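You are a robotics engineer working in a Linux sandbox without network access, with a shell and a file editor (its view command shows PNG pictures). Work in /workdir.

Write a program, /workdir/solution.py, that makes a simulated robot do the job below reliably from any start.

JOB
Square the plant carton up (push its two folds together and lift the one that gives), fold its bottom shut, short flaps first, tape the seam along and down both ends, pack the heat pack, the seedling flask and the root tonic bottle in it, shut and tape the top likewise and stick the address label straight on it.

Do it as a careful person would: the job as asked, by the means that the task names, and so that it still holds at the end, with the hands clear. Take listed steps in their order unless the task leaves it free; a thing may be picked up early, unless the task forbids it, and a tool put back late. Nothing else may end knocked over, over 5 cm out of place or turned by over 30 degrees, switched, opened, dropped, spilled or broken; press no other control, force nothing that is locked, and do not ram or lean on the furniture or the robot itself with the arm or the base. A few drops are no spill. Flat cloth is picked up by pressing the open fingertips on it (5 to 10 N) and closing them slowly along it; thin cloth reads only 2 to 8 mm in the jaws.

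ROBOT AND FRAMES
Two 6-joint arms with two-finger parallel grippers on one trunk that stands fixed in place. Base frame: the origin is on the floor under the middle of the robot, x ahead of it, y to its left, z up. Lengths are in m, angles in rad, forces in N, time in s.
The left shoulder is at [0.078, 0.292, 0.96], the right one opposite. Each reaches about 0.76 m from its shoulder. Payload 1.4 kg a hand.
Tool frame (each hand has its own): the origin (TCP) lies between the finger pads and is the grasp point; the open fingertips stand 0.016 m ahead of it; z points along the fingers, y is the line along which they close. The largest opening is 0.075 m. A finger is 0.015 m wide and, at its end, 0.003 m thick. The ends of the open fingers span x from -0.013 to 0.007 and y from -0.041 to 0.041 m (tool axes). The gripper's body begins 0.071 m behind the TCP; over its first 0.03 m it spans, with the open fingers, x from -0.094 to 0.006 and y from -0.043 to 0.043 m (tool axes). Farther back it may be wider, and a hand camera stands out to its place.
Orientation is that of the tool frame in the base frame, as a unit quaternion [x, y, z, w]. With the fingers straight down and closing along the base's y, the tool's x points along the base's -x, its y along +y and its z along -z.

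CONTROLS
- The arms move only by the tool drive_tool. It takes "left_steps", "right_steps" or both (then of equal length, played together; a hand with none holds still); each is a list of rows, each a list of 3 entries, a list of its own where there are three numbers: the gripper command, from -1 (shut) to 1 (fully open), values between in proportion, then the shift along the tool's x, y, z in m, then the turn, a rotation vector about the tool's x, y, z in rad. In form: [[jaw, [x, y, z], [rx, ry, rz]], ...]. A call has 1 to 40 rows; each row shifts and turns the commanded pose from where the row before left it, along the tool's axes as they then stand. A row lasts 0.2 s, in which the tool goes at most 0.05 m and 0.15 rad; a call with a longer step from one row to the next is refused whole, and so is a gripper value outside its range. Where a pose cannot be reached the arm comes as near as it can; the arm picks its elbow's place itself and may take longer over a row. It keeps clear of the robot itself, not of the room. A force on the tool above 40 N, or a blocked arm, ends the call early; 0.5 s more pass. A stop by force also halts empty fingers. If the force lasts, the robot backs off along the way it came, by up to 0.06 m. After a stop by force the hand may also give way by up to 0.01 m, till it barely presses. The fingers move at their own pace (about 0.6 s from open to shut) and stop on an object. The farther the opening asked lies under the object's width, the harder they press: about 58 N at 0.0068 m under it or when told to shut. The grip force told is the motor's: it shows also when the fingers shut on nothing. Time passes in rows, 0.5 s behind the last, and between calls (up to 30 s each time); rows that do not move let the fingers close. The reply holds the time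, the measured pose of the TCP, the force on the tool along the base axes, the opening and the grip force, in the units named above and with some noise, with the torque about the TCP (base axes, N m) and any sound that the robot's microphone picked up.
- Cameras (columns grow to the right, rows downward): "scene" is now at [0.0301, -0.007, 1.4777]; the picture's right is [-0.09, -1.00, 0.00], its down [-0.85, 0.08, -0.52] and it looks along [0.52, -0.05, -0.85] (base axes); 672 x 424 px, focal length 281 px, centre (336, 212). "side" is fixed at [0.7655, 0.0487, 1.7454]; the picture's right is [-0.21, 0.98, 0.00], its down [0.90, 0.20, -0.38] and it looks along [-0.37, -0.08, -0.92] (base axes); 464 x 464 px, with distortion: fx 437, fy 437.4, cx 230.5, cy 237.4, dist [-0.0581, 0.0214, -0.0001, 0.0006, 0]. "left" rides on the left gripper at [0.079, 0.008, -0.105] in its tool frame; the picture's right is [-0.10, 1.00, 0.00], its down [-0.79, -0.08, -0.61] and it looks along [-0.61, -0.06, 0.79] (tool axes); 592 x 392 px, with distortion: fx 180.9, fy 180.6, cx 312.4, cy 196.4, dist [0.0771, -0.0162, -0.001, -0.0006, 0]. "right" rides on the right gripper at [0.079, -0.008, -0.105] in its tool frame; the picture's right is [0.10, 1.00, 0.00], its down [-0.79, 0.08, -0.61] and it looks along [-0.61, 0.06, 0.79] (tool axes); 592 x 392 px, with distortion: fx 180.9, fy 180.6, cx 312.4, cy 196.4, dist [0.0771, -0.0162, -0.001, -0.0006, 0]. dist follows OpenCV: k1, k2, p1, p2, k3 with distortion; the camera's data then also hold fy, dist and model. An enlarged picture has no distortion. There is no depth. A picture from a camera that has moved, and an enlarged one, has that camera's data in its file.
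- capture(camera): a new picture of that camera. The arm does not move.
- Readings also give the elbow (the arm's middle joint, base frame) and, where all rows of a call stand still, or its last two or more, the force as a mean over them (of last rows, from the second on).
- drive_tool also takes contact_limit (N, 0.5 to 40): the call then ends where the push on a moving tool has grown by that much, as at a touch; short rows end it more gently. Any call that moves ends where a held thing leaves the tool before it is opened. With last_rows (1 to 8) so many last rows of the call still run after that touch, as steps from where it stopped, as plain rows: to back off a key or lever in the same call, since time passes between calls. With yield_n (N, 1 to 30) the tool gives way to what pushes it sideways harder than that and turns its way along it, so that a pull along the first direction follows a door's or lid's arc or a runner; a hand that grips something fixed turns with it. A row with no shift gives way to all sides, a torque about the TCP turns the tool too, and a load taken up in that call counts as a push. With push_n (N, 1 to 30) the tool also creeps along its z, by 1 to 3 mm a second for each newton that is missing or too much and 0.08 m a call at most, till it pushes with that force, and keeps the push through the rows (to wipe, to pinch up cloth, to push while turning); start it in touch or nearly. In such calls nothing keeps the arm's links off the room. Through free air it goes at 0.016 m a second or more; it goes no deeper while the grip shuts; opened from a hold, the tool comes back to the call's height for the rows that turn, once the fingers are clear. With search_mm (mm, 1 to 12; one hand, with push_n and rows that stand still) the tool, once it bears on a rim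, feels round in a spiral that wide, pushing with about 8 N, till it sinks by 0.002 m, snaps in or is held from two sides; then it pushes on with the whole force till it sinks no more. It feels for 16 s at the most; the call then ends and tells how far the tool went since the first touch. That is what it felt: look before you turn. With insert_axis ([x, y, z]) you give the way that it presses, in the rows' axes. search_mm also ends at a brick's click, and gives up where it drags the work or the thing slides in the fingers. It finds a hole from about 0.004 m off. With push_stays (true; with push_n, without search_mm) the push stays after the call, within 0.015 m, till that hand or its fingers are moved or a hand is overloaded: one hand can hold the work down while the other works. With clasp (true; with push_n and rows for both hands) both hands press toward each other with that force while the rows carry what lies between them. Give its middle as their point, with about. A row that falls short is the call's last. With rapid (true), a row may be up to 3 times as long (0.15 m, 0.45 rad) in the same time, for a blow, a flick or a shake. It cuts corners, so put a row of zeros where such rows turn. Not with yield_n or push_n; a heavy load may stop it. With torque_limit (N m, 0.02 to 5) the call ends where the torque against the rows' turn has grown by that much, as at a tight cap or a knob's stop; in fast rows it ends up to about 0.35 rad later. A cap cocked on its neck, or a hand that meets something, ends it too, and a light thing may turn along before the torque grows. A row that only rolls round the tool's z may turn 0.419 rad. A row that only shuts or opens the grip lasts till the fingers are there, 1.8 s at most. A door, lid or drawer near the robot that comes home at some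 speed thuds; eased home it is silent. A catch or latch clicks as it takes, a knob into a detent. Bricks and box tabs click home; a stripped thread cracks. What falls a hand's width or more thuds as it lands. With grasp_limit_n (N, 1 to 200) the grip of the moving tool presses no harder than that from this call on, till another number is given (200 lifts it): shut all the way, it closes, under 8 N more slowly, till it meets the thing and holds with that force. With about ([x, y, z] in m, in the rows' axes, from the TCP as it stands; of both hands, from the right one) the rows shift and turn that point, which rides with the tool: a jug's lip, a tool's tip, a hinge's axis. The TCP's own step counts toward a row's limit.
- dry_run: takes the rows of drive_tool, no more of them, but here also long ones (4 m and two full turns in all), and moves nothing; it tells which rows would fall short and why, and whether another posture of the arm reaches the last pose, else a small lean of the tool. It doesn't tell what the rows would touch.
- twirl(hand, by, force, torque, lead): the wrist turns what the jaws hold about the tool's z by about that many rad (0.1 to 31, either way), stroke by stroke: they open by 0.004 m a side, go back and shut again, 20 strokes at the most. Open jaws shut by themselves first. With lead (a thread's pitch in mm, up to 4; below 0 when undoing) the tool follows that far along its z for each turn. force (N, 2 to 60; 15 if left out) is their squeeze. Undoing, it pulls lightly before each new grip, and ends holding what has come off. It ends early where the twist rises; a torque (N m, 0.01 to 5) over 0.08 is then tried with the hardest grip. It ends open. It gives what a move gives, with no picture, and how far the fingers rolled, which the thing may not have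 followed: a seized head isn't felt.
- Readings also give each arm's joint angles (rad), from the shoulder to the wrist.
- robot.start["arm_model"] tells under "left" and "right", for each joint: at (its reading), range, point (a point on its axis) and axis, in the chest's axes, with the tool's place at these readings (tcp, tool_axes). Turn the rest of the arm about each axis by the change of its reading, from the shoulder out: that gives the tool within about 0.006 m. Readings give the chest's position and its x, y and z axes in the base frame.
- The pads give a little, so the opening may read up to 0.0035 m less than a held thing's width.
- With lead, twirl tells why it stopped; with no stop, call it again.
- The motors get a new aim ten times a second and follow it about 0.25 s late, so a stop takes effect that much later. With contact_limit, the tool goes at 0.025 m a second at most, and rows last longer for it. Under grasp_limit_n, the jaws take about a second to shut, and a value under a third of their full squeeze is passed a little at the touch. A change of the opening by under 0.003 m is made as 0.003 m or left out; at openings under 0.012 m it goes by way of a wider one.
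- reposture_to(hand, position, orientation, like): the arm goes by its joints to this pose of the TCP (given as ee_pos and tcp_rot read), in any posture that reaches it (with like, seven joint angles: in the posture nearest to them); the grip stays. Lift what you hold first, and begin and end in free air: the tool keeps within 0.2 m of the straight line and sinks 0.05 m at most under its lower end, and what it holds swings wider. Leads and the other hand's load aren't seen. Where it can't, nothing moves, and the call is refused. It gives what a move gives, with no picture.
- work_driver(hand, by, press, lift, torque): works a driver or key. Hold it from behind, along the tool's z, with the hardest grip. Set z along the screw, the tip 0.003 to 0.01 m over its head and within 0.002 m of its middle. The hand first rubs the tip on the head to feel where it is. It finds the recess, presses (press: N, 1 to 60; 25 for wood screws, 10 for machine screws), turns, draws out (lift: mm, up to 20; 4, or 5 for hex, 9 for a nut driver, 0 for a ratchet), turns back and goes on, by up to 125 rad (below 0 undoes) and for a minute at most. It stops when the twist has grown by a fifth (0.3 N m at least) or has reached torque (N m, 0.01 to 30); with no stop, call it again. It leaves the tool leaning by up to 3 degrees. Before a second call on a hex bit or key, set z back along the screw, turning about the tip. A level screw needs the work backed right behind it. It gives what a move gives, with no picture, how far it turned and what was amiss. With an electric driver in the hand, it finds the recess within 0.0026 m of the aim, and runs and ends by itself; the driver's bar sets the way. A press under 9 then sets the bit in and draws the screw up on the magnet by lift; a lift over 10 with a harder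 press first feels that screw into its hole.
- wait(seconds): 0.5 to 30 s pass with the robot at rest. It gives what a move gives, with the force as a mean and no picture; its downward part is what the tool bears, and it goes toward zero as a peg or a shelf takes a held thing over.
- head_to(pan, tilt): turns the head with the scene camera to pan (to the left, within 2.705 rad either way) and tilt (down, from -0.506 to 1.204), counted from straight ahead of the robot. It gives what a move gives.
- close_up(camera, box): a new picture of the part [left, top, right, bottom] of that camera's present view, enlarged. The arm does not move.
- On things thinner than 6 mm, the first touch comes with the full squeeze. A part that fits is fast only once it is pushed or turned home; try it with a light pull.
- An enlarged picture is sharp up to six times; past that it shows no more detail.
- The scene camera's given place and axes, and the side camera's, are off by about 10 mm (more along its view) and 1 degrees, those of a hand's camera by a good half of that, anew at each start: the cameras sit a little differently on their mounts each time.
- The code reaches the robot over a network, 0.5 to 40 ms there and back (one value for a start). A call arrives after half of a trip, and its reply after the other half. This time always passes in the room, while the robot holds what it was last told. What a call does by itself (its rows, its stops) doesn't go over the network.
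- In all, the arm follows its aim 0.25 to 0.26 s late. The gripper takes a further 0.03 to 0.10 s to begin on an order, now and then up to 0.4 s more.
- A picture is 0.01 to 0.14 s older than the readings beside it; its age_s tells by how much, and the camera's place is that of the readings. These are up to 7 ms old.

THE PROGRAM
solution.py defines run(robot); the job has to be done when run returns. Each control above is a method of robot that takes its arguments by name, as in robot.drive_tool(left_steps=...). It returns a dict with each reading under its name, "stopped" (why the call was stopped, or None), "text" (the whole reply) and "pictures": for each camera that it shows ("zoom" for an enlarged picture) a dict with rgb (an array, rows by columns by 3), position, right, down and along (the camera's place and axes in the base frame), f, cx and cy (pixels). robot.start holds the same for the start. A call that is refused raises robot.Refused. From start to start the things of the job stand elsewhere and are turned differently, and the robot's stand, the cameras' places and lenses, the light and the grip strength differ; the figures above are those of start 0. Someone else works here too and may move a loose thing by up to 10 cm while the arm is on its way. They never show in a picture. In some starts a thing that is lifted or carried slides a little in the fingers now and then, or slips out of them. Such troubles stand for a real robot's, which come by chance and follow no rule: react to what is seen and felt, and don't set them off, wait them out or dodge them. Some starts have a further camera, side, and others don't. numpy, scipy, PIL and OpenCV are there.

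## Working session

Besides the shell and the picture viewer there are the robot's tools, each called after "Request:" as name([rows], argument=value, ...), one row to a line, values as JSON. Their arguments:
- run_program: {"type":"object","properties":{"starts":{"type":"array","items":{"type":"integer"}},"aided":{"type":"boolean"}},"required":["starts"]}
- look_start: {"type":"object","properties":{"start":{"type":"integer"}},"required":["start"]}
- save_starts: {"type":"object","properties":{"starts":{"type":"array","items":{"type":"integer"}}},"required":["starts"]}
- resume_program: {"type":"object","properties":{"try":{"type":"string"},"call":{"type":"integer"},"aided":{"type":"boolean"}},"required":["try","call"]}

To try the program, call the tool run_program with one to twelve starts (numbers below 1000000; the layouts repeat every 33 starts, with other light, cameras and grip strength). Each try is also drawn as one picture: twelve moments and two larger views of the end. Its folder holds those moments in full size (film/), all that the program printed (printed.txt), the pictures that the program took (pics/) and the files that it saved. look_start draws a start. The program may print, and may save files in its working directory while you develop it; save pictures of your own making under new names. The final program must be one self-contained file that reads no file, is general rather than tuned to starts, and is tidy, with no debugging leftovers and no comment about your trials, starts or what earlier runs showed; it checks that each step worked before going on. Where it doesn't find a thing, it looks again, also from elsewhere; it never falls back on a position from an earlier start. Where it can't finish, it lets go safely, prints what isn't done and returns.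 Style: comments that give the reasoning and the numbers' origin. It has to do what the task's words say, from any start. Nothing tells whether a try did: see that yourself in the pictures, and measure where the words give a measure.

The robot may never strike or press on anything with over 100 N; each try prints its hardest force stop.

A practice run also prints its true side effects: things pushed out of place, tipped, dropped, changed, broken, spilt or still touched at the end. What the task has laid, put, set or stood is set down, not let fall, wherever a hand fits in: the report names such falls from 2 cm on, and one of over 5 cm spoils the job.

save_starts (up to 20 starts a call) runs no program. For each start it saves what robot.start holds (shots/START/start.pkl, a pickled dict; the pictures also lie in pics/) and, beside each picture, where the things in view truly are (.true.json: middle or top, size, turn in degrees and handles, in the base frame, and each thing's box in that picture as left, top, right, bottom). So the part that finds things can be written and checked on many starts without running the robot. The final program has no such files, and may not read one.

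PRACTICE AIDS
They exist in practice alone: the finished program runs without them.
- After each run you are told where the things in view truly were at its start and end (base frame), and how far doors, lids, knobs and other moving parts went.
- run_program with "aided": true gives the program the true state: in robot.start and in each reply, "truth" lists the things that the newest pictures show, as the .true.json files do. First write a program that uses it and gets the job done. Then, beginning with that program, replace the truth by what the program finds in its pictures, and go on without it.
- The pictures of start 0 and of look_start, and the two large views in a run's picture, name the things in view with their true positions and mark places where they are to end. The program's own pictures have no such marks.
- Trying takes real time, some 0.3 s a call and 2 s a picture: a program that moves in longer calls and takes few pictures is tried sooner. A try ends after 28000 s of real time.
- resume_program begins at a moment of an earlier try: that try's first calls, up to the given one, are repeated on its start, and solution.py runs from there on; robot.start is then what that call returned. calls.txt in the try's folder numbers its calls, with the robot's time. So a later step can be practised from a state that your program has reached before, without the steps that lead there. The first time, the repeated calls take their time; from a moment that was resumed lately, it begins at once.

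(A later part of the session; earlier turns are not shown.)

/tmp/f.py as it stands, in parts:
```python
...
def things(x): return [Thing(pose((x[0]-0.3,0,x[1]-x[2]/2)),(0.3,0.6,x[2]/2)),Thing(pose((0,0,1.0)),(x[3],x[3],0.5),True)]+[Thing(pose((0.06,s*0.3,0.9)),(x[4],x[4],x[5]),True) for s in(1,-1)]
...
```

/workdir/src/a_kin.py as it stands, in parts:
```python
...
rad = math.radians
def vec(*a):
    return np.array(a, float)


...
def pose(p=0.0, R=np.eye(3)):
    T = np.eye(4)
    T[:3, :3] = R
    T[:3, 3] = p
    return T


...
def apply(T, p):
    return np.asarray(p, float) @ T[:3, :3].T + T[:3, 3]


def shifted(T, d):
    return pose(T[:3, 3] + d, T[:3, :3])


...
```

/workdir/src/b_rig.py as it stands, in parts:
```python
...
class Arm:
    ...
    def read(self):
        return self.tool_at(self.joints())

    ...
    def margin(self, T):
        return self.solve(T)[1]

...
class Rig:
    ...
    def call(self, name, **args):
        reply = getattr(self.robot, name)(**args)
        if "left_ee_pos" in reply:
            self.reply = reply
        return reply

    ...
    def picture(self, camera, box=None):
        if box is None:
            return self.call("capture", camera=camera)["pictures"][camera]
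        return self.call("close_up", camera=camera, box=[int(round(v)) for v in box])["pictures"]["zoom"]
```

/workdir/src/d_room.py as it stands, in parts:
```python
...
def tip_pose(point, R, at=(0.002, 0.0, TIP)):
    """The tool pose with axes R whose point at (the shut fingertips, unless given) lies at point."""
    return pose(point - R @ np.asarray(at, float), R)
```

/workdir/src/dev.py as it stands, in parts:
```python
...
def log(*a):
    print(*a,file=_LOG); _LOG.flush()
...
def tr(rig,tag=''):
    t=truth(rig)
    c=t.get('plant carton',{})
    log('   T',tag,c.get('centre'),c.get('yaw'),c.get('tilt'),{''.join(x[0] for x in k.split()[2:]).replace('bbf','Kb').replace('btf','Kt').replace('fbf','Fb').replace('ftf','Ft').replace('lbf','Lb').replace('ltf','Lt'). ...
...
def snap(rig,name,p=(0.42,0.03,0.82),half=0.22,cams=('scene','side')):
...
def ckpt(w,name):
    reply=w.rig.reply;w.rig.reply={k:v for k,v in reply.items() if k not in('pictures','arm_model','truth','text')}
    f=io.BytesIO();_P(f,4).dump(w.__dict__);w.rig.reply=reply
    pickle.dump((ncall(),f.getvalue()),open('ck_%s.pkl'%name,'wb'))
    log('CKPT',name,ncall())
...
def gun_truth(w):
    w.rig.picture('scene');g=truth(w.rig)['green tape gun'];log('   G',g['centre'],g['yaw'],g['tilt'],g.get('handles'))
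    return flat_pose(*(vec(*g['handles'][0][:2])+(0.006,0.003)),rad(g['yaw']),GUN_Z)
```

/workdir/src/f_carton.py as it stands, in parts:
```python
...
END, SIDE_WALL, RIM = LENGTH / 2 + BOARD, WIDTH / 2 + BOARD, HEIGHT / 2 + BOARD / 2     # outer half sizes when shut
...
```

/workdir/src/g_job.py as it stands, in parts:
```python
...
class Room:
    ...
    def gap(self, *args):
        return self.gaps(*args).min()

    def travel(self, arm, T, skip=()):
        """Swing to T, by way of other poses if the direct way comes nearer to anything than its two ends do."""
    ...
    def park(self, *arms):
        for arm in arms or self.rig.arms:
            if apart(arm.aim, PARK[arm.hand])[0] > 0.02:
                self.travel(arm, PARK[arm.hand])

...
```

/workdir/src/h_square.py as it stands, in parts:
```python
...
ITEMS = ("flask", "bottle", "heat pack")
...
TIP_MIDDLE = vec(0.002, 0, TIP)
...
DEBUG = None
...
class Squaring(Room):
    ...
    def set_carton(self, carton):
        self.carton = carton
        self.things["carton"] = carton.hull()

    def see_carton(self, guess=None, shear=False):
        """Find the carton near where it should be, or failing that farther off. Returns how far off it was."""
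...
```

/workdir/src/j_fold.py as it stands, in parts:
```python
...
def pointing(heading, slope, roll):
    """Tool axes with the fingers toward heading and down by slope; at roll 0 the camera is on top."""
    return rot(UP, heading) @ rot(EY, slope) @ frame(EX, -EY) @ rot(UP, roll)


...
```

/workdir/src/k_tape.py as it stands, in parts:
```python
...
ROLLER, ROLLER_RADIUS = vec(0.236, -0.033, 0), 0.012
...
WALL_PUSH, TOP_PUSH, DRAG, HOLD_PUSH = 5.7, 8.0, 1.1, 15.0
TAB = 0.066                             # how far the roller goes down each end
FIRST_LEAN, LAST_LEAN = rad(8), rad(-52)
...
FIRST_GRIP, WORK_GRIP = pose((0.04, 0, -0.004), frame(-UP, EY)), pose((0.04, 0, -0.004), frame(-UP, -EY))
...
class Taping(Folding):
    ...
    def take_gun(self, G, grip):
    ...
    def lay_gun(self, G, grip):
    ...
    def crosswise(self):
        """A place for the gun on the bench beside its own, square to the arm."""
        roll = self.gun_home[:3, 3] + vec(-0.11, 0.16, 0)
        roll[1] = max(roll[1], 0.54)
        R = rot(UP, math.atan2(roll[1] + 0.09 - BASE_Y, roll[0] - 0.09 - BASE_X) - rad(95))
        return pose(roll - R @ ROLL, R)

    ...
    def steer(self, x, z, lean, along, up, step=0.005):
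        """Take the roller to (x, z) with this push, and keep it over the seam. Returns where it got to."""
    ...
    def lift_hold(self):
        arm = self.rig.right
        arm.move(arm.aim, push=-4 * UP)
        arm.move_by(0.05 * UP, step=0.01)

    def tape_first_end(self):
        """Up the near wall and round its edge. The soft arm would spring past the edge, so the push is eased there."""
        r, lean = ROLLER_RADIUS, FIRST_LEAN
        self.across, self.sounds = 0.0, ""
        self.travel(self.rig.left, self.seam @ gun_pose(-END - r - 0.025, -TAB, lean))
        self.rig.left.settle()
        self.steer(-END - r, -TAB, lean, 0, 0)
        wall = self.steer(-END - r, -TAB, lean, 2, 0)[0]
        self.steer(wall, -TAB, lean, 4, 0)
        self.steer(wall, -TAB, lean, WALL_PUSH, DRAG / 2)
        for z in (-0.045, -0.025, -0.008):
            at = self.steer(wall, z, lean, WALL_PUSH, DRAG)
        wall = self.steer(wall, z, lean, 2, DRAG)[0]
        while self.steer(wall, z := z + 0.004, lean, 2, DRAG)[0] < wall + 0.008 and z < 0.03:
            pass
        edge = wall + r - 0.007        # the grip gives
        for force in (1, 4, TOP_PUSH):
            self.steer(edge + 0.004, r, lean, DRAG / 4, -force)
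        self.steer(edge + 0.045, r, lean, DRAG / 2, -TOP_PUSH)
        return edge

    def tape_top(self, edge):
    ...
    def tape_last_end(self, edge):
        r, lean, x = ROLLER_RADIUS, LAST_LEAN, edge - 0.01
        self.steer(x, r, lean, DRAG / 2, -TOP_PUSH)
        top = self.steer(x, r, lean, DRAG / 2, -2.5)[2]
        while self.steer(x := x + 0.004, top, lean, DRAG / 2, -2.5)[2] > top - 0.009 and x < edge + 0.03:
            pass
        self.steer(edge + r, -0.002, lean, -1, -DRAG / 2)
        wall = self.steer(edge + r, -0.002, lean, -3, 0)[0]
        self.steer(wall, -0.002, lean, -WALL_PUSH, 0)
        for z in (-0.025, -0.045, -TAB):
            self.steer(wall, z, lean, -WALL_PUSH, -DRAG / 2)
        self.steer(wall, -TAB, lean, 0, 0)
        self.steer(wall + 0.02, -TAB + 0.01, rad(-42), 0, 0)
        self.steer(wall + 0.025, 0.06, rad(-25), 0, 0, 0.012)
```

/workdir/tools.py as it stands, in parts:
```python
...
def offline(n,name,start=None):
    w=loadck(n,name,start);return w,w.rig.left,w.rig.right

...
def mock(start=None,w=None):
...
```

```bash
cd /workdir; R=$(./last); ./lg 150| sed -e "s/'[KFLR]b': [0-9.]*,\?//g" | grep -v "^\[.*pinch . "; ./mont 2 800 $R/s_*.png
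```

```text
[561] crease (array([ 0.4744, -0.0012]), 1.5707963267948966) 0.015598524986755844
[566] pinch 0.0034 6.5
   T bent [0.545, -0.001, 0.797] -89.0 90 { 'Kt': -0.1,   'Ft': 70.7,  'Lt': 93.5,   'Rt': 94.8}
   T back [0.545, -0.002, 0.797] -89.0 90 { 'Kt': -0.1,   'Ft': 41.6,  'Lt': 93.5,   'Rt': 94.8}
[581] carton False [ 0.475  -0.0025  0.7973] 89.99470929910474 fill 0.872 off 0.0029
[581] crease (array([0.46, 0.01]), 1.0471975511965976) 0.013235075090845387
[584] pinch 0.0031 12.7
   T bent [0.521, -0.026, 0.797] -119.0 90 { 'Kt': 71.7,   'Ft': 39.9,  'Lt': 93.4,  'Rt': 94.8, }
   T back [0.495, -0.052, 0.797] -148.0 90 { 'Kt': 41.8,   'Ft': 39.9,  'Lt': 93.3,  'Rt': 94.7, }
[599] carton False [0.4594 0.015  0.7973] 89.99470929910474 fill 0.889 off 0.0077
   T long [0.495, -0.052, 0.797] -148.0 90 {}
CKPT long 602
   G [0.278, 0.55, 0.769] -32.0 0 [[0.19, 0.585, 0.769]]
[615] gun 0.0218
CKPT gun 616
   T shut [0.495, -0.052, 0.797] -148.0 90 { 'Kt': 90.5,   'Ft': 90.5,  'Lt': 93.3,  'Rt': 94.7}
CKPT shut 632
[637] steer [-0.1255 -0.066   0.1396  0.      0.    ] [-0.126  -0.0024 -0.065 ] None
[638] steer [-0.1255 -0.066   0.1396  2.      0.    ] [-0.1203 -0.0015 -0.0644] None
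[639] steer [-0.1203 -0.066   0.1396  4.      0.    ] [-0.1184 -0.0012 -0.064 ] rip
[640] steer [-0.1203 -0.066   0.1396  5.7     0.55  ] [-0.1169 -0.001  -0.0634] None
[641] steer [-0.1203 -0.045   0.1396  5.7     1.1   ] [-0.1166 -0.0012 -0.0415] snap, rip
[642] steer [-0.1203 -0.025   0.1396  5.7     1.1   ] [-0.1167 -0.0001 -0.0216] rip
[643] steer [-0.1203 -0.008   0.1396  5.7     1.1   ] [-0.1161  0.0014 -0.0056] rip
[644] steer [-0.1203 -0.008   0.1396  2.      1.1   ] [-0.1182  0.0005 -0.0048] None
[645] steer [-0.1182 -0.004   0.1396  2.      1.1   ] [-0.1131 -0.0022  0.0035] None
[646] steer [-0.1182  0.      0.1396  2.      1.1   ] [-0.1092  0.001   0.0077] None
[647] steer [-0.1092  0.012   0.1396  0.275  -1.    ] [-0.1111  0.0086  0.006 ] None
[648] steer [-0.1092  0.012   0.1396  0.275  -4.    ] [-0.1204  0.0205 -0.0188] rip
[649] steer [-0.1092  0.012   0.1396  0.275  -8.    ] [-0.1228  0.0495 -0.0591] snap
[650] steer [-0.0682  0.012   0.1396  0.55   -8.    ] [-0.1206  0.0477 -0.0657] None
   T first [0.495, -0.052, 0.797] -148.0 90 { 'Kt': 90.5,   'Ft': 90.5,  'Lt': 93.3,  'Rt': 94.7}
[655] steer [-0.0418  0.012  -0.0698  0.55   -8.    ] [-0.0741  0.0493 -0.0594] None
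[656] steer [-0.0104  0.012  -0.2793  0.55   -8.    ] [-0.0392  0.0327 -0.0468] None
[657] steer [ 0.021   0.012  -0.4887  0.55   -8.    ] [ 0.003   0.0187 -0.0372] None
[658] steer [ 0.0524  0.012  -0.6981  0.55   -8.    ] [ 0.038   0.0066 -0.0299] None
[659] steer [ 0.0838  0.012  -0.9076  0.55   -8.    ] [ 0.0836 -0.0024 -0.028 ] None
   T top [0.686, 0.075, 0.797] -136.0 90 {'Kt': 90.5,   'Ft': 90.4, 'Lt': 93.2,   'Rt': 94.6, }
CKPT top 667
[668] steer [ 0.1038  0.012  -0.9076  0.55   -8.    ] [ 0.1047 -0.0033 -0.0283] None
[669] steer [ 0.1038  0.012  -0.9076  0.55   -2.5   ] [ 0.1044 -0.0055 -0.0158] None
[670] steer [ 0.1078 -0.0158 -0.9076  0.55   -2.5   ] [ 0.1074 -0.0054 -0.027 ] None
[671] steer [ 0.1258 -0.002  -0.9076 -1.     -0.55  ] [ 0.1151 -0.0013 -0.002 ] None
[672] steer [ 0.1258 -0.002  -0.9076 -3.      0.    ] [0.105  0.0034 0.0015] None
[673] steer [ 0.105  -0.002  -0.9076 -5.7     0.    ] [ 0.0573  0.0068 -0.0024] None
[674] steer [ 0.105  -0.025  -0.9076 -5.7    -0.55  ] [ 0.0579  0.0037 -0.017 ] None
[675] steer [ 0.105  -0.045  -0.9076 -5.7    -0.55  ] [ 0.0542  0.0032 -0.0378] None
[676] steer [ 0.105  -0.066  -0.9076 -5.7    -0.55  ] [ 0.0542  0.0009 -0.0558] None
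[677] steer [ 0.105  -0.066  -0.9076  0.      0.    ] [ 0.0843 -0.0135 -0.0612] None
[678] steer [ 0.125 -0.056 -0.733  0.     0.   ] [ 0.1132 -0.0065 -0.061 ] None
[679] steer [ 0.13    0.06   -0.4363  0.      0.    ] [0.1326 0.0003 0.0532] None
   T last [0.721, 0.109, 0.797] -133.0 90 {'Kt': 90.4,  'Ft': 90.4, 'Lt': 93.1,   'Rt': 94.5, }
CKPT cut 680
   T end [0.721, 0.109, 0.797] -133.0 90 {'Kt': 90.4,  'Ft': 90.4, 'Lt': 93.1,  'Rt': 94.5, }
CKPT taped 688
```

View /tmp/a.png

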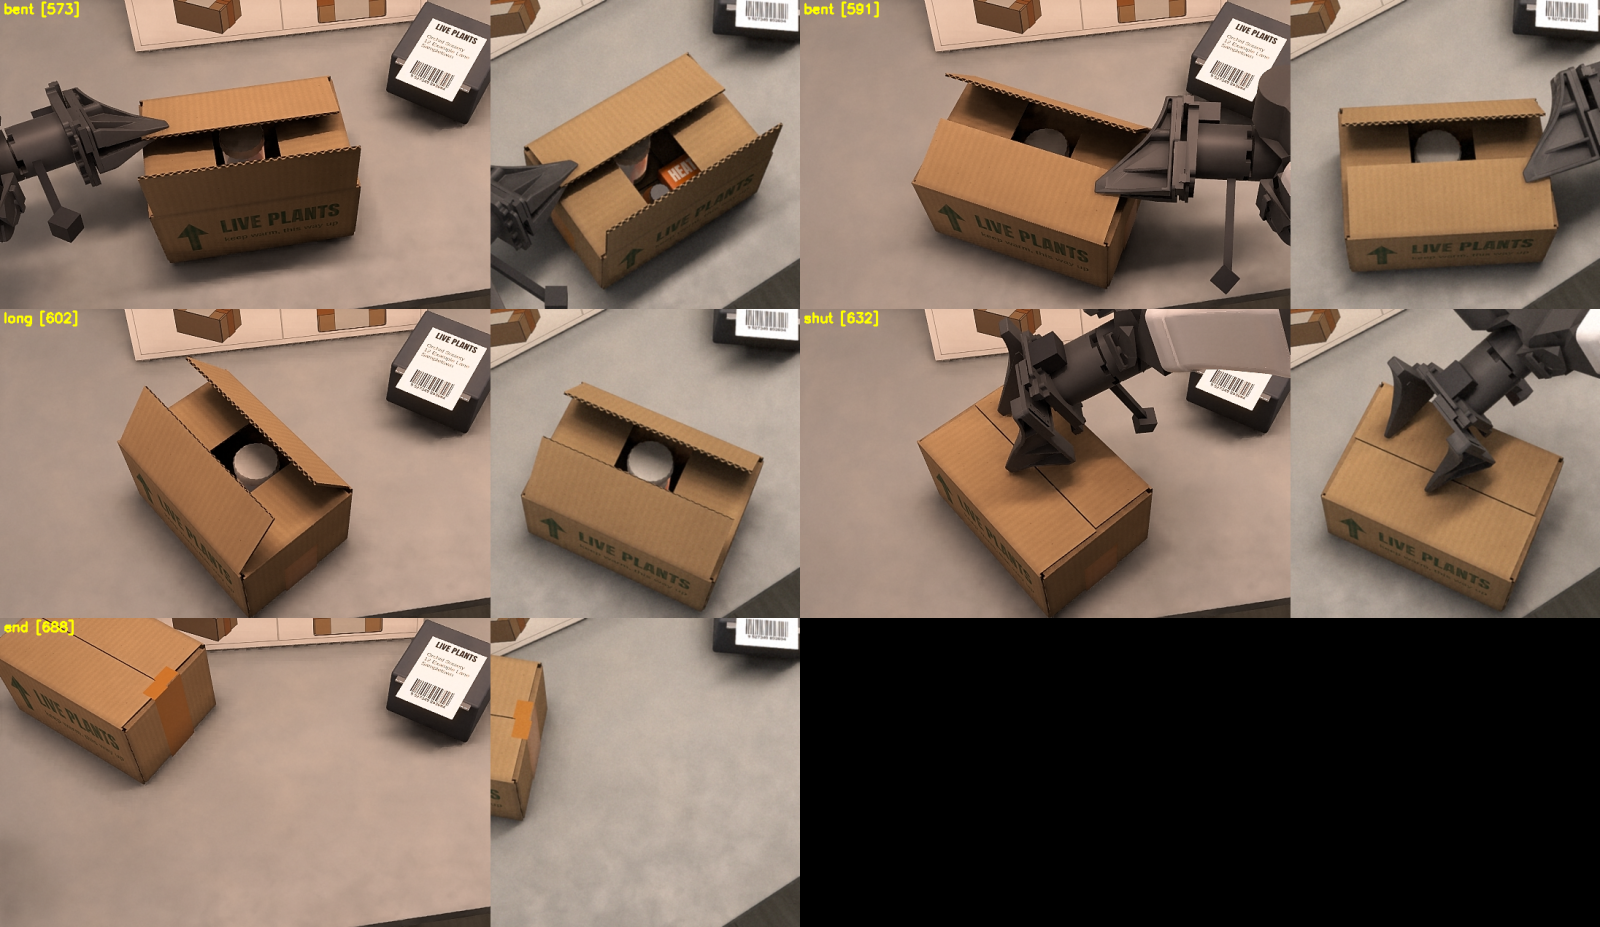

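```bash
cd /workdir; grep steer runs/073_start17/log.txt | cut -c1-110; grep -n "edge" runs/073_start17/solution.py 2>/dev/null | cut -c1-150 | tail -14; ls runs/073_start17
```

```text
[317] steer [ 0.1035  0.012  -0.9076  0.55   -8.    ] [0.1012 0.0011 0.0045] rip
[318] steer [ 0.1035  0.012  -0.9076  0.55   -2.5   ] [0.1018 0.0003 0.0068] None
[319] steer [ 0.1075  0.0068 -0.9076  0.55   -2.5   ] [ 0.1114 -0.0019  0.0061] None
[320] steer [ 0.1115  0.0068 -0.9076  0.55   -2.5   ] [ 0.115  -0.0003  0.0058] None
[321] steer [ 0.1155  0.0068 -0.9076  0.55   -2.5   ] [ 0.1243  0.0011 -0.0011] None
[322] steer [ 0.1195  0.0068 -0.9076  0.55   -2.5   ] [ 0.1284 -0.0005 -0.0082] None
[323] steer [ 0.1255 -0.002  -0.9076 -1.     -0.55  ] [ 0.1271 -0.0015 -0.0058] None
[324] steer [ 0.1255 -0.002  -0.9076 -3.      0.    ] [ 0.1235 -0.001  -0.0034] None
[325] steer [ 0.1235 -0.002  -0.9076 -5.7     0.    ] [ 0.1207 -0.0011 -0.0014] rip
[326] steer [ 0.1235 -0.025  -0.9076 -5.7    -0.55  ] [ 0.1221 -0.0003 -0.023 ] rip
[327] steer [ 0.1235 -0.045  -0.9076 -5.7    -0.55  ] [ 0.1218 -0.0001 -0.0429] None
[328] steer [ 0.1235 -0.066  -0.9076 -5.7    -0.55  ] [ 0.1216  0.0002 -0.065 ] rip
[329] steer [ 0.1235 -0.088  -0.9076 -2.5    -0.55  ] [ 0.1233  0.0032 -0.0929] None
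[332] steer [ 0.1235 -0.088  -0.8378 -2.5    -0.55  ] [ 0.1232  0.0015 -0.1014] None
[333] steer [ 0.1235 -0.088  -0.7679 -2.5    -0.55  ] [ 0.1278  0.0008 -0.0951] None
[334] steer [ 0.1235 -0.088  -0.6981 -2.5    -0.55  ] [ 0.1353  0.0005 -0.0933] None
[335] steer [ 0.1235 -0.088  -0.6283 -2.5    -0.55  ] [ 0.1423 -0.0021 -0.0897] None
[336] steer [ 0.1235 -0.088  -0.5585 -2.5    -0.55  ] [ 0.1483 -0.0028 -0.0845] None
[337] steer [ 0.1235 -0.088  -0.4887 -2.5    -0.55  ] [ 0.1533 -0.0043 -0.0784] None
[338] steer [ 0.1235 -0.088  -0.4189 -2.5    -0.55  ] [ 0.1559 -0.0046 -0.0701] None
[339] steer [ 0.1235 -0.088  -0.3491 -2.5    -0.55  ] [ 0.1589 -0.0046 -0.0645] None
[340] steer [ 0.1235 -0.088  -0.2793 -2.5    -0.55  ] [ 0.1617 -0.0033 -0.0572] None
[341] steer [ 0.1235 -0.088  -0.2094 -2.5    -0.55  ] [ 0.164  -0.0035 -0.0516] None
[342] steer [ 0.1235 -0.088  -0.1396 -2.5    -0.55  ] [ 0.1641 -0.0045 -0.0443] None
[345] steer [ 0.1235 -0.088  -0.1396  0.      0.    ] [ 0.1687 -0.003  -0.0441] None
[346] steer [ 0.1535 -0.066  -0.1396  0.      0.    ] [ 0.1731  0.0097 -0.0538] None
[347] steer [ 0.1535  0.06   -0.1396  0.      0.    ] [0.1597 0.01   0.0507] snap
1710:        edge = wall + r
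1711:        self.steer(edge + 0.006, r, lean, DRAG, -1)
1712:        self.steer(edge + 0.006, r, lean, DRAG / 2, -4)
1713:        self.steer(edge + 0.006, r, lean, DRAG / 2, -TOP_PUSH)
1714:        self.steer(edge + 0.04, r, lean, DRAG, -TOP_PUSH)
1715:        return edge
1717:    def tape_top(self, edge):
1722:            self.steer(edge + 0.04 + s * (2 * END - 0.07), r, FIRST_LEAN + s * (LAST_LEAN - FIRST_LEAN), DRAG, -TOP_PUSH, 0.008)
1730:    def tape_last_end(self, edge):
1731:        r, lean, x = ROLLER_RADIUS, LAST_LEAN, edge - 0.01
1734:        while self.steer(x := x + 0.004, top, lean, DRAG / 2, -2.5)[2] > top - 0.009 and x < edge + 0.03:
1736:        self.steer(edge + r, -0.002, lean, -1, -DRAG / 2)
1737:        wall = self.steer(edge + r, -0.002, lean, -3, 0)[0]
1861:_STATE=b'\x80\x04\x95\x8a%\x00\x00\x00\x00\x00\x00M<\x01B~%\x00\x00\x80\x04\x95s%\x00\x00\x00\x00\x00\x00}\x94(\x8c\x03rig\x94\x8c\x05c:Rig\x94Q)
calls.txt
ck_cut.pkl
ck_taped.pkl
film
film.png
log.txt
pics
printed.txt
rec.pkl
s_331_down.png
s_344_cut.png
s_353_end.png
solution.py
```

```bash
cd /workdir; python3 - <<'EOF'
s=open('src/k_tape.py').read()
s=s.replace("TAB = 0.066 ","TAB = 0.055 ")
s=s.replace('''        edge = wall + r - 0.007        # the grip gives
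        for force in (1, 4, TOP_PUSH):
            self.steer(edge + 0.004, r, lean, DRAG / 4, -force)
        self.steer(edge + 0.045, r, lean, DRAG / 2, -TOP_PUSH)''','''        edge = wall + r - 0.004        # the grip gives
        for x in edge + np.arange(0.012, 0.03, 0.004):
            if self.steer(x, r, lean, DRAG / 2, -1)[0] > edge + 0.01:
                break
        for force in (4, TOP_PUSH):
            self.steer(x, r, lean, DRAG / 2, -force)
        self.steer(edge + 0.045, r, lean, DRAG / 2, -TOP_PUSH)''')
s=s.replace("r, lean, x = ROLLER_RADIUS, LAST_LEAN, edge - 0.01\n","r, lean, x = ROLLER_RADIUS, LAST_LEAN, edge - 0.014\n")
s=s.replace("for z in (-0.045, -0.025, -0.008):","for z in (-0.04, -0.022, -0.008):").replace("for z in (-0.025, -0.045, -TAB):","for z in (-0.02, -0.04, -TAB):")
open('src/k_tape.py','w').write(s)
EOF
cat > exp/e48.py <<'EOF'
def main(w):
    global DEBUG
    rig=w.rig;L,R=rig.arms;S=w.seam
    def D(tag):
        rig.picture('scene');tr(rig,tag)
    e=w.tape_first_end();D('first');w.edge=e
    w.tape_top(e);D('top');ckpt(w,'top')
    w.tape_last_end(e+2*END);D('last');ckpt(w,'cut')
    w.lift_hold();w.park(R);w.travel(L,shifted(L.aim,vec(-0.1,0.2,0.03)));log(rig.reply.get('heard'))
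    rig.call('wait',seconds=5);D('end');ckpt(w,'taped');snap(rig,'end',p=(0.46,0,0.82),half=0.15)
    G=w.gun_home
    w.lay_gun(w.crosswise(),WORK_GRIP);G=w.crosswise() if 'MOCK' in globals() else gun_truth(w)
    w.take_gun(G,FIRST_GRIP);w.lay_gun(w.gun_home,FIRST_GRIP);w.park();w.see_carton();ckpt(w,'home')
    snap(rig,'label',p=w.things['label'].T[:3,3],half=0.09)
    T=pose(apply(S,(0.2,0.05,0.05)),pointing(rad(-20),rad(60),math.pi))
    for k in range(3):
        try: w.travel(L,T);snap(rig,'far',cams=('left',));break
        except Failed as e: log(e);T=shifted(T,(-0.03,0.02,0.02))
EOF
./mockrun exp/e48.py 77 shut 2>&1 | grep -v "^steer"; ./mk exp/e48.py 77 shut
```

```text
None
gun 0.0
WARN lay_gun:77 left gun -0.022; take_gun:56 left gun -0.014; take_gun:58 left gun -0.027; take_gun:60 left gun -0.027 rows 669
resume try runs/077_start17 call 632
```

Request:
resume_program(try="runs/077_start17", call=632, aided=true)

```text
start 17: the program ran to its end; ended at 1185 s after 87 calls; force stops 0; side effects: none; picture: runs/078_start17/film.png
truly, at the start (base frame, m): plant carton middle [0.467, 0.049, 0.742], turned -86.0 degrees; heat pack middle [0.593, 0.217, 0.751], turned 60.0 degrees; plant carton inside top [0.418, 0.046, 0.818], turned -86.0 degrees; seedling flask middle [0.442, 0.234, 0.779], turned 173.0 degrees; root tonic bottle middle [0.711, 0.214, 0.781], turned 143.0 degrees; address label middle [0.585, -0.263, 0.815], turned -128.0 degrees; plant carton back bottom flap middle [0.383, -0.106, 0.751], turned to 0.0 degrees (shut 90.0, open 0.0); plant carton front bottom flap middle [0.374, 0.044, 0.742], turned to 0.0 degrees (shut 90.0, open 0.0); plant carton left bottom flap middle [0.375, 0.079, 0.748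], turned to 0.0 degrees (shut 90.0, open 0.0); plant carton back wall middle [0.477, -0.1, 0.751], turned to 178.0 degrees (shut 90.0, open 0.0); plant carton left wall middle [0.465, 0.085, 0.748], turned to 2.0 degrees (shut 90.0, open 0.0); plant carton back top flap middle [0.57, -0.094, 0.751], turned to 0.0 degrees (shut 90.0, open 0.0); plant carton front top flap middle [0.561, 0.055, 0.742], turned to 0.0 degrees (shut 90.0, open 0.0); plant carton left top flap middle [0.555, 0.09, 0.748], turned to 0.0 degrees (shut 90.0, open 0.0); green tape gun middle [0.517, 0.37, 0.769], turned 1.0 degrees
truly, at the end (base frame, m): plant carton middle [0.495, -0.052, 0.797], turned -148.0 degrees; heat pack middle [0.386, -0.003, 0.758], turned -147.0 degrees; seedling flask middle [0.475, -0.013, 0.783], turned -105.0 degrees; root tonic bottle middle [0.441, 0.053, 0.785], turned 28.0 degrees; address label middle [0.585, -0.263, 0.815], turned -128.0 degrees; plant carton left top flap middle [0.516, 0.051, 0.847], turned to 93.3 degrees (shut 90.0, open 0.0); plant carton left wall middle [0.548, 0.072, 0.797], turned to 88.7 degrees (shut 90.0, open 0.0); plant carton back top flap middle [0.431, 0.045, 0.853], turned to 90.5 degrees (shut 90.0, open 0.0); plant carton front top flap middle [0.475, -0.019, 0.853], turned to 90.5 degrees (shut 90.0, open 0.0); plant carton back wall middle [0.411, 0.077, 0.797], turned to 91.3 degrees (shut 90.0, open 0.0); green tape gun middle [0.528, 0.369, 0.769], turned 1.0 degrees; plant carton back bottom flap middle [0.431, 0.045, 0.742], turned to 90.0 degrees (shut 90.0, open 0.0); plant carton front bottom flap middle [0.475, -0.019, 0.742], turned to 90.0 degrees (shut 90.0, open 0.0); plant carton right top flap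 middle [0.39, -0.026, 0.846], turned to 94.7 degrees (shut 90.0, open 0.0); plant carton right bottom flap middle [0.39, -0.026, 0.745], turned to 89.7 degrees (shut 90.0, open 0.0); carton leaflet middle [0.818, -0.078, 0.873], turned -90.0 degrees
truly, parts that move: plant carton back bottom flap turns from 90 (shut) to 0 (open) degrees: 0 at the start, 0 to 90.3 on the way, 90 at the end; plant carton front bottom flap turns from 90 (shut) to 0 (open) degrees: 0 at the start, 0 to 90.3 on the way, 90 at the end; plant carton left bottom flap turns from 90 (shut) to 0 (open) degrees: 0 at the start, 0 to 0 on the way, 0 at the end; plant carton back wall turns from 90 (shut) to 0 (open) degrees: 178 at the start, 91.3 to 178 on the way, 91.3 at the end; plant carton left wall turns from 90 (shut) to 0 (open) degrees: 2 at the start, 2 to 88.7 on the way, 88.7 at the end; plant carton back top flap turns from 90 (shut) to 0 (open) degrees: 0 at the start, -0.1 to 90.5 on the way, 90.5 at the end; plant carton front top flap turns from 90 (shut) to 0 (open) degrees: 0 at the start, -0.6 to 90.5 on the way, 90.5 at the end; plant carton left top flap turns from 90 (shut) to 0 (open) degrees: 0 at the start, 0 to 93.6 on the way, 93.3 at the end
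```

```bash
cd /workdir; R=$(./last); ./lg 150| sed -e "s/'[KFLR]b': [0-9.]*,\?//g" | grep -v "^\[.*pinch . "; ./mont 1 1200 $R/s_*.png
```

```text
[637] steer [-0.1255 -0.055   0.1396  0.      0.    ] [-0.1235 -0.0014 -0.0544] None
[638] steer [-0.1255 -0.055   0.1396  2.      0.    ] [-0.1201 -0.001  -0.054 ] rip
[639] steer [-0.1201 -0.055   0.1396  4.      0.    ] [-0.118  -0.0017 -0.0536] None
[640] steer [-0.1201 -0.055   0.1396  5.7     0.55  ] [-0.1169 -0.0017 -0.0521] None
[641] steer [-0.1201 -0.04    0.1396  5.7     1.1   ] [-0.1166 -0.0015 -0.0349] rip
[642] steer [-0.1201 -0.022   0.1396  5.7     1.1   ] [-0.1164  0.0009 -0.0181] rip
[643] steer [-0.1201 -0.008   0.1396  5.7     1.1   ] [-0.1161  0.0007 -0.0049] None
[644] steer [-0.1201 -0.008   0.1396  2.      1.1   ] [-0.118  -0.0005 -0.0029] None
[645] steer [-0.118  -0.004   0.1396  2.      1.1   ] [-0.1121 -0.0019  0.0049] None
[646] steer [-0.118   0.      0.1396  2.      1.1   ] [-0.1082 -0.0003  0.0084] None
[647] steer [-0.098   0.012   0.1396  0.55   -1.    ] [-0.0914  0.0074  0.0103] None
[648] steer [-0.098   0.012   0.1396  0.55   -4.    ] [-0.0922  0.0067  0.009 ] rip
[649] steer [-0.098   0.012   0.1396  0.55   -8.    ] [-0.0922  0.0016  0.0072] None
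[650] steer [-0.065   0.012   0.1396  0.55   -8.    ] [-0.0666 -0.0013  0.0068] rip
   T first [0.495, -0.052, 0.797] -148.0 90 { 'Kt': 90.5,   'Ft': 90.5, 'Lt': 93.3,   'Rt': 94.7, }
[655] steer [-0.0386  0.012  -0.0698  0.55   -8.    ] [-0.0398  0.0011  0.0058] rip, rip
[656] steer [-0.0072  0.012  -0.2793  0.55   -8.    ] [-0.0093  0.0007  0.0055] rip, rip
[657] steer [ 0.0242  0.012  -0.4887  0.55   -8.    ] [0.0221 0.0019 0.005 ] rip
[658] steer [ 0.0556  0.012  -0.6981  0.55   -8.    ] [ 0.0528 -0.0005  0.0047] rip
[659] steer [ 0.087   0.012  -0.9076  0.55   -8.    ] [ 0.0868 -0.0011  0.0046] rip
   T top [0.495, -0.052, 0.797] -148.0 90 { 'Kt': 90.5,   'Ft': 90.5, 'Lt': 93.3,   'Rt': 94.7, }
CKPT top 665
[666] steer [ 0.103   0.012  -0.9076  0.55   -8.    ] [ 0.1023 -0.0013  0.0041] rip
[667] steer [ 0.103   0.012  -0.9076  0.55   -2.5   ] [ 0.1046 -0.0003  0.0059] None
[668] steer [ 0.107   0.0059 -0.9076  0.55   -2.5   ] [ 0.1093 -0.0008  0.0052] None
[669] steer [ 0.111   0.0059 -0.9076  0.55   -2.5   ] [ 0.1165 -0.0015  0.0045] None
[670] steer [ 0.115   0.0059 -0.9076  0.55   -2.5   ] [ 0.1232 -0.0004 -0.0011] None
[671] steer [ 0.119   0.0059 -0.9076  0.55   -2.5   ] [ 0.1264  0.0009 -0.0035] None
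[672] steer [ 0.129  -0.002  -0.9076 -1.     -0.55  ] [ 0.1257  0.0008 -0.0024] None
[673] steer [ 0.129  -0.002  -0.9076 -3.      0.    ] [0.1179 0.0003 0.0014] None
[674] steer [ 0.1179 -0.002  -0.9076 -5.7     0.    ] [0.0691 0.0039 0.0079] snap
[675] steer [ 0.1179 -0.02   -0.9076 -5.7    -0.55  ] [0.0669 0.0026 0.006 ] None
[676] steer [ 0.1179 -0.04   -0.9076 -5.7    -0.55  ] [0.062  0.0003 0.0051] rip
[677] steer [ 0.1179 -0.055  -0.9076 -5.7    -0.55  ] [ 0.0593 -0.0005  0.0039] None
[678] steer [ 0.1179 -0.055  -0.9076  0.      0.    ] [ 0.081  -0.005   0.0018] rip
[679] steer [ 0.1379 -0.045  -0.733   0.      0.    ] [ 0.1356 -0.008  -0.0144] rip
[680] steer [ 0.1429  0.06   -0.4363  0.      0.    ] [0.1429 0.0035 0.0515] None
   T last [0.495, -0.052, 0.797] -148.0 90 { 'Kt': 90.5,   'Ft': 90.5, 'Lt': 93.3,   'Rt': 94.7, }
CKPT cut 681
snap
   T end [0.495, -0.052, 0.797] -148.0 90 {'Kt': 90.5,  'Ft': 90.5, 'Lt': 93.3, }
CKPT taped 687
   G [0.278, 0.549, 0.769] -32.0 0 [[0.19, 0.584, 0.769]]
[705] gun 0.0218
[715] carton False [0.4606 0.015  0.7973] 89.99470929910474 fill 0.975 off 0.0025
CKPT home 715
```

View /tmp/a.png

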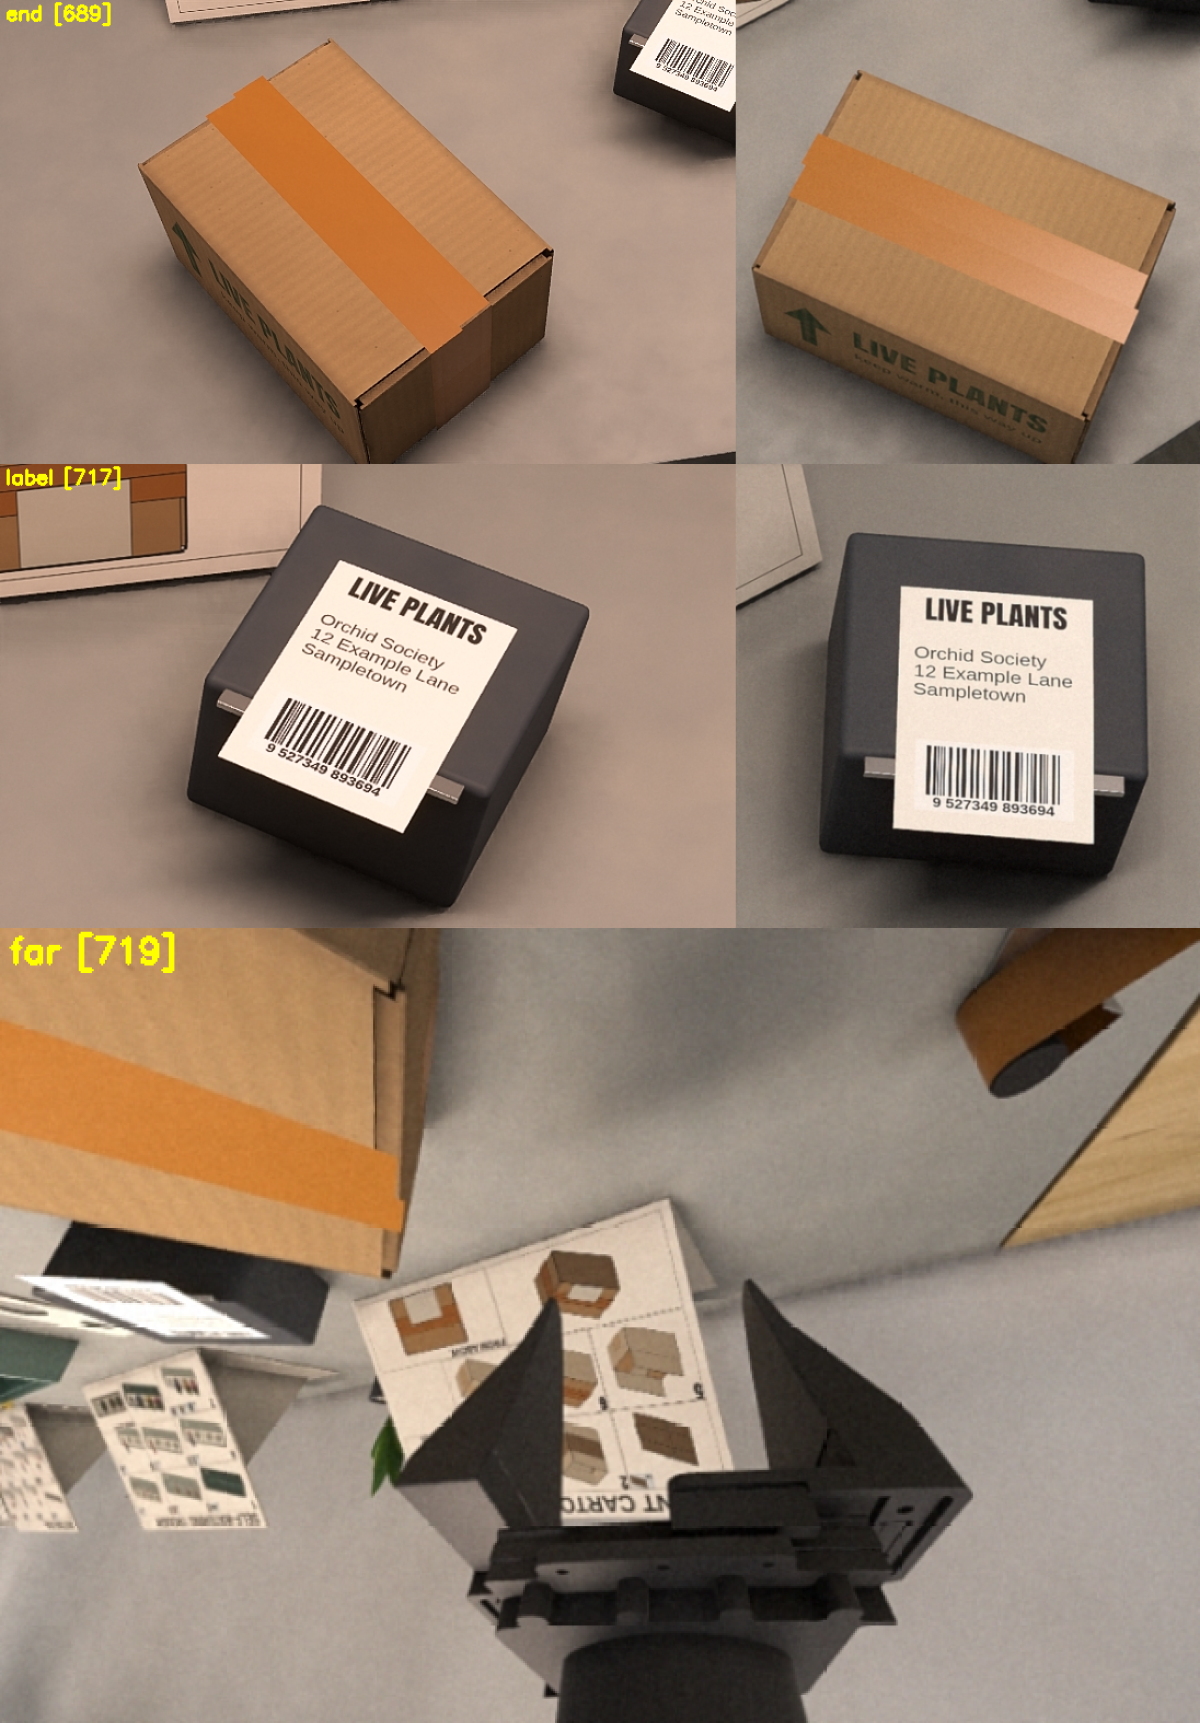

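```bash
cd /workdir; python3 - <<'EOF'
s=open('src/k_tape.py').read()
a=s.index("        self.steer(edge + r, -0.002, lean, -1, -DRAG / 2)");b=s.index("        self.steer(wall, -TAB, lean, 0, 0)")
s=s[:a]+'''        for z in np.arange(-0.012, -0.03, -0.004):
            if self.steer(edge + r, z, lean, -1, -DRAG / 2)[2] < -0.01:
                break
        wall = self.steer(edge + r, z, lean, -3, -DRAG / 2)[0]
        for z in (z, -0.035, -TAB):
            self.steer(wall, z, lean, -WALL_PUSH, -DRAG / 2)
'''+s[b:]
open('src/k_tape.py','w').write(s)
EOF
cat > exp/k19.py <<'EOF'
exec(open('tools.py').read())
w0,L,R=offline(78,'home');c0=w0.carton
for s in range(33):
  w=mock(s);L,R=w.rig.arms
  for k in ITEMS: del w.things[k]
  w.set_carton(c0);l=w.things.pop('label');f=w.things['feeder']
  out=[]
  for skew in (0,-30,30,-60,60):
    ok=[]
    for sl in (0,10,20,30,40,50,60):
        best=-1
        for arm in (R,L):
          for roll in (90,-90):
            T=l.T@tip_pose(vec(0,-0.057+0.014,0),pointing(rad(90+skew),rad(sl),rad(roll)),TIP_MIDDLE)
            if min(arm.margin(T),arm.margin(T@pose((0,0,-0.03))))<0.05: continue
            g=min(w.gap(arm,P,('arm',),0.02) for P in (T,T@pose((0,0,-0.03))))
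            if g>0.003: ok.append('%d%s'%(sl,arm.hand[0]));break
          else: continue
          break
    out.append('%d:%s'%(skew,ok[0] if ok else '-'))
  print(s,l.T[:2,3],round(math.degrees(math.atan2(l.T[1,1],l.T[0,1]))),' '.join(out))
EOF
time python3 exp/k19.py
```

```text
0 [ 0.423 -0.307] -19 0:30r -30:0l 30:40r -60:20l 60:50r
1 [ 0.457 -0.308] -33 0:0l -30:30r 30:30r -60:30l 60:30r
2 [ 0.411 -0.302] 6 0:50r -30:30r 30:20r -60:20l 60:50r
3 [ 0.4   -0.296] -14 0:40r -30:30r 30:50r -60:30l 60:50r
4 [ 0.585 -0.337] -28 0:10r -30:20r 30:20r -60:- 60:20r
5 [ 0.459 -0.228] 19 0:30r -30:20r 30:10r -60:30l 60:50r
6 [ 0.456 -0.205] -2 0:20r -30:30l 30:30r -60:30l 60:50r
7 [ 0.601 -0.338] -4 0:20r -30:10r 30:10r -60:50r 60:50r
8 [ 0.536 -0.249] 27 0:20r -30:0l 30:10r -60:50r 60:50r
9 [ 0.461 -0.188] -34 0:30l -30:- 30:20r -60:- 60:30r
10 [ 0.493 -0.239] 6 0:30r -30:0l 30:20r -60:30l 60:50r
11 [ 0.563 -0.21 ] 0 0:30r -30:30l 30:20r -60:30l 60:50r
12 [ 0.44  -0.321] -19 0:20l -30:0l 30:30r -60:0l 60:50r
13 [ 0.452 -0.314] -26 0:20r -30:0l 30:30r -60:20l 60:50r
14 [ 0.653 -0.191] -4 0:30r -30:30r 30:10r -60:30l 60:10r
15 [ 0.563 -0.26 ] 0 0:10l -30:30r 30:10r -60:30l 60:50r
16 [ 0.463 -0.21 ] 0 0:30r -30:20l 30:20r -60:30l 60:50r
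17 [ 0.585 -0.263] -38 0:30r -30:30l 30:0l -60:- 60:20r
18 [ 0.424 -0.217] -3 0:30r -30:10r 30:30r -60:30l 60:50r
19 [ 0.57  -0.317] -18 0:20r -30:30r 30:20r -60:50r 60:10r
20 [ 0.468 -0.282] -22 0:10l -30:30l 30:30r -60:30l 60:50r
21 [ 0.425 -0.255] 8 0:50r -30:20r 30:20r -60:20l 60:50r
22 [ 0.513 -0.36 ] 0 0:30r -30:20r 30:10r -60:50r 60:50r
23 [ 0.629 -0.327] 14 0:10r -30:10r 30:0r -60:10r 60:-
24 [ 0.513 -0.31 ] 0 0:30r -30:0l 30:10r -60:0l 60:50r
25 [ 0.391 -0.371] -22 0:50r -30:30r 30:30r -60:0l 60:50r
26 [ 0.643 -0.194] -14 0:30r -30:30r 30:10r -60:30l 60:10r
27 [ 0.589 -0.315] -6 0:20r -30:20r 30:10r -60:50r 60:50r
28 [ 0.459 -0.263] -23 0:20r -30:30l 30:30r -60:40l 60:50r
29 [ 0.513 -0.31 ] 0 0:30r -30:0l 30:10r -60:0l 60:50r
30 [ 0.451 -0.276] -14 0:20r -30:0l 30:30r -60:30l 60:50r
31 [ 0.495 -0.341] -19 0:10l -30:0l 30:20r -60:20l 60:50r
32 [ 0.651 -0.184] -28 0:30l -30:30l 30:30r -60:- 60:10r
real	0m4.479s
user	0m4.425s
sys	0m0.120s
```

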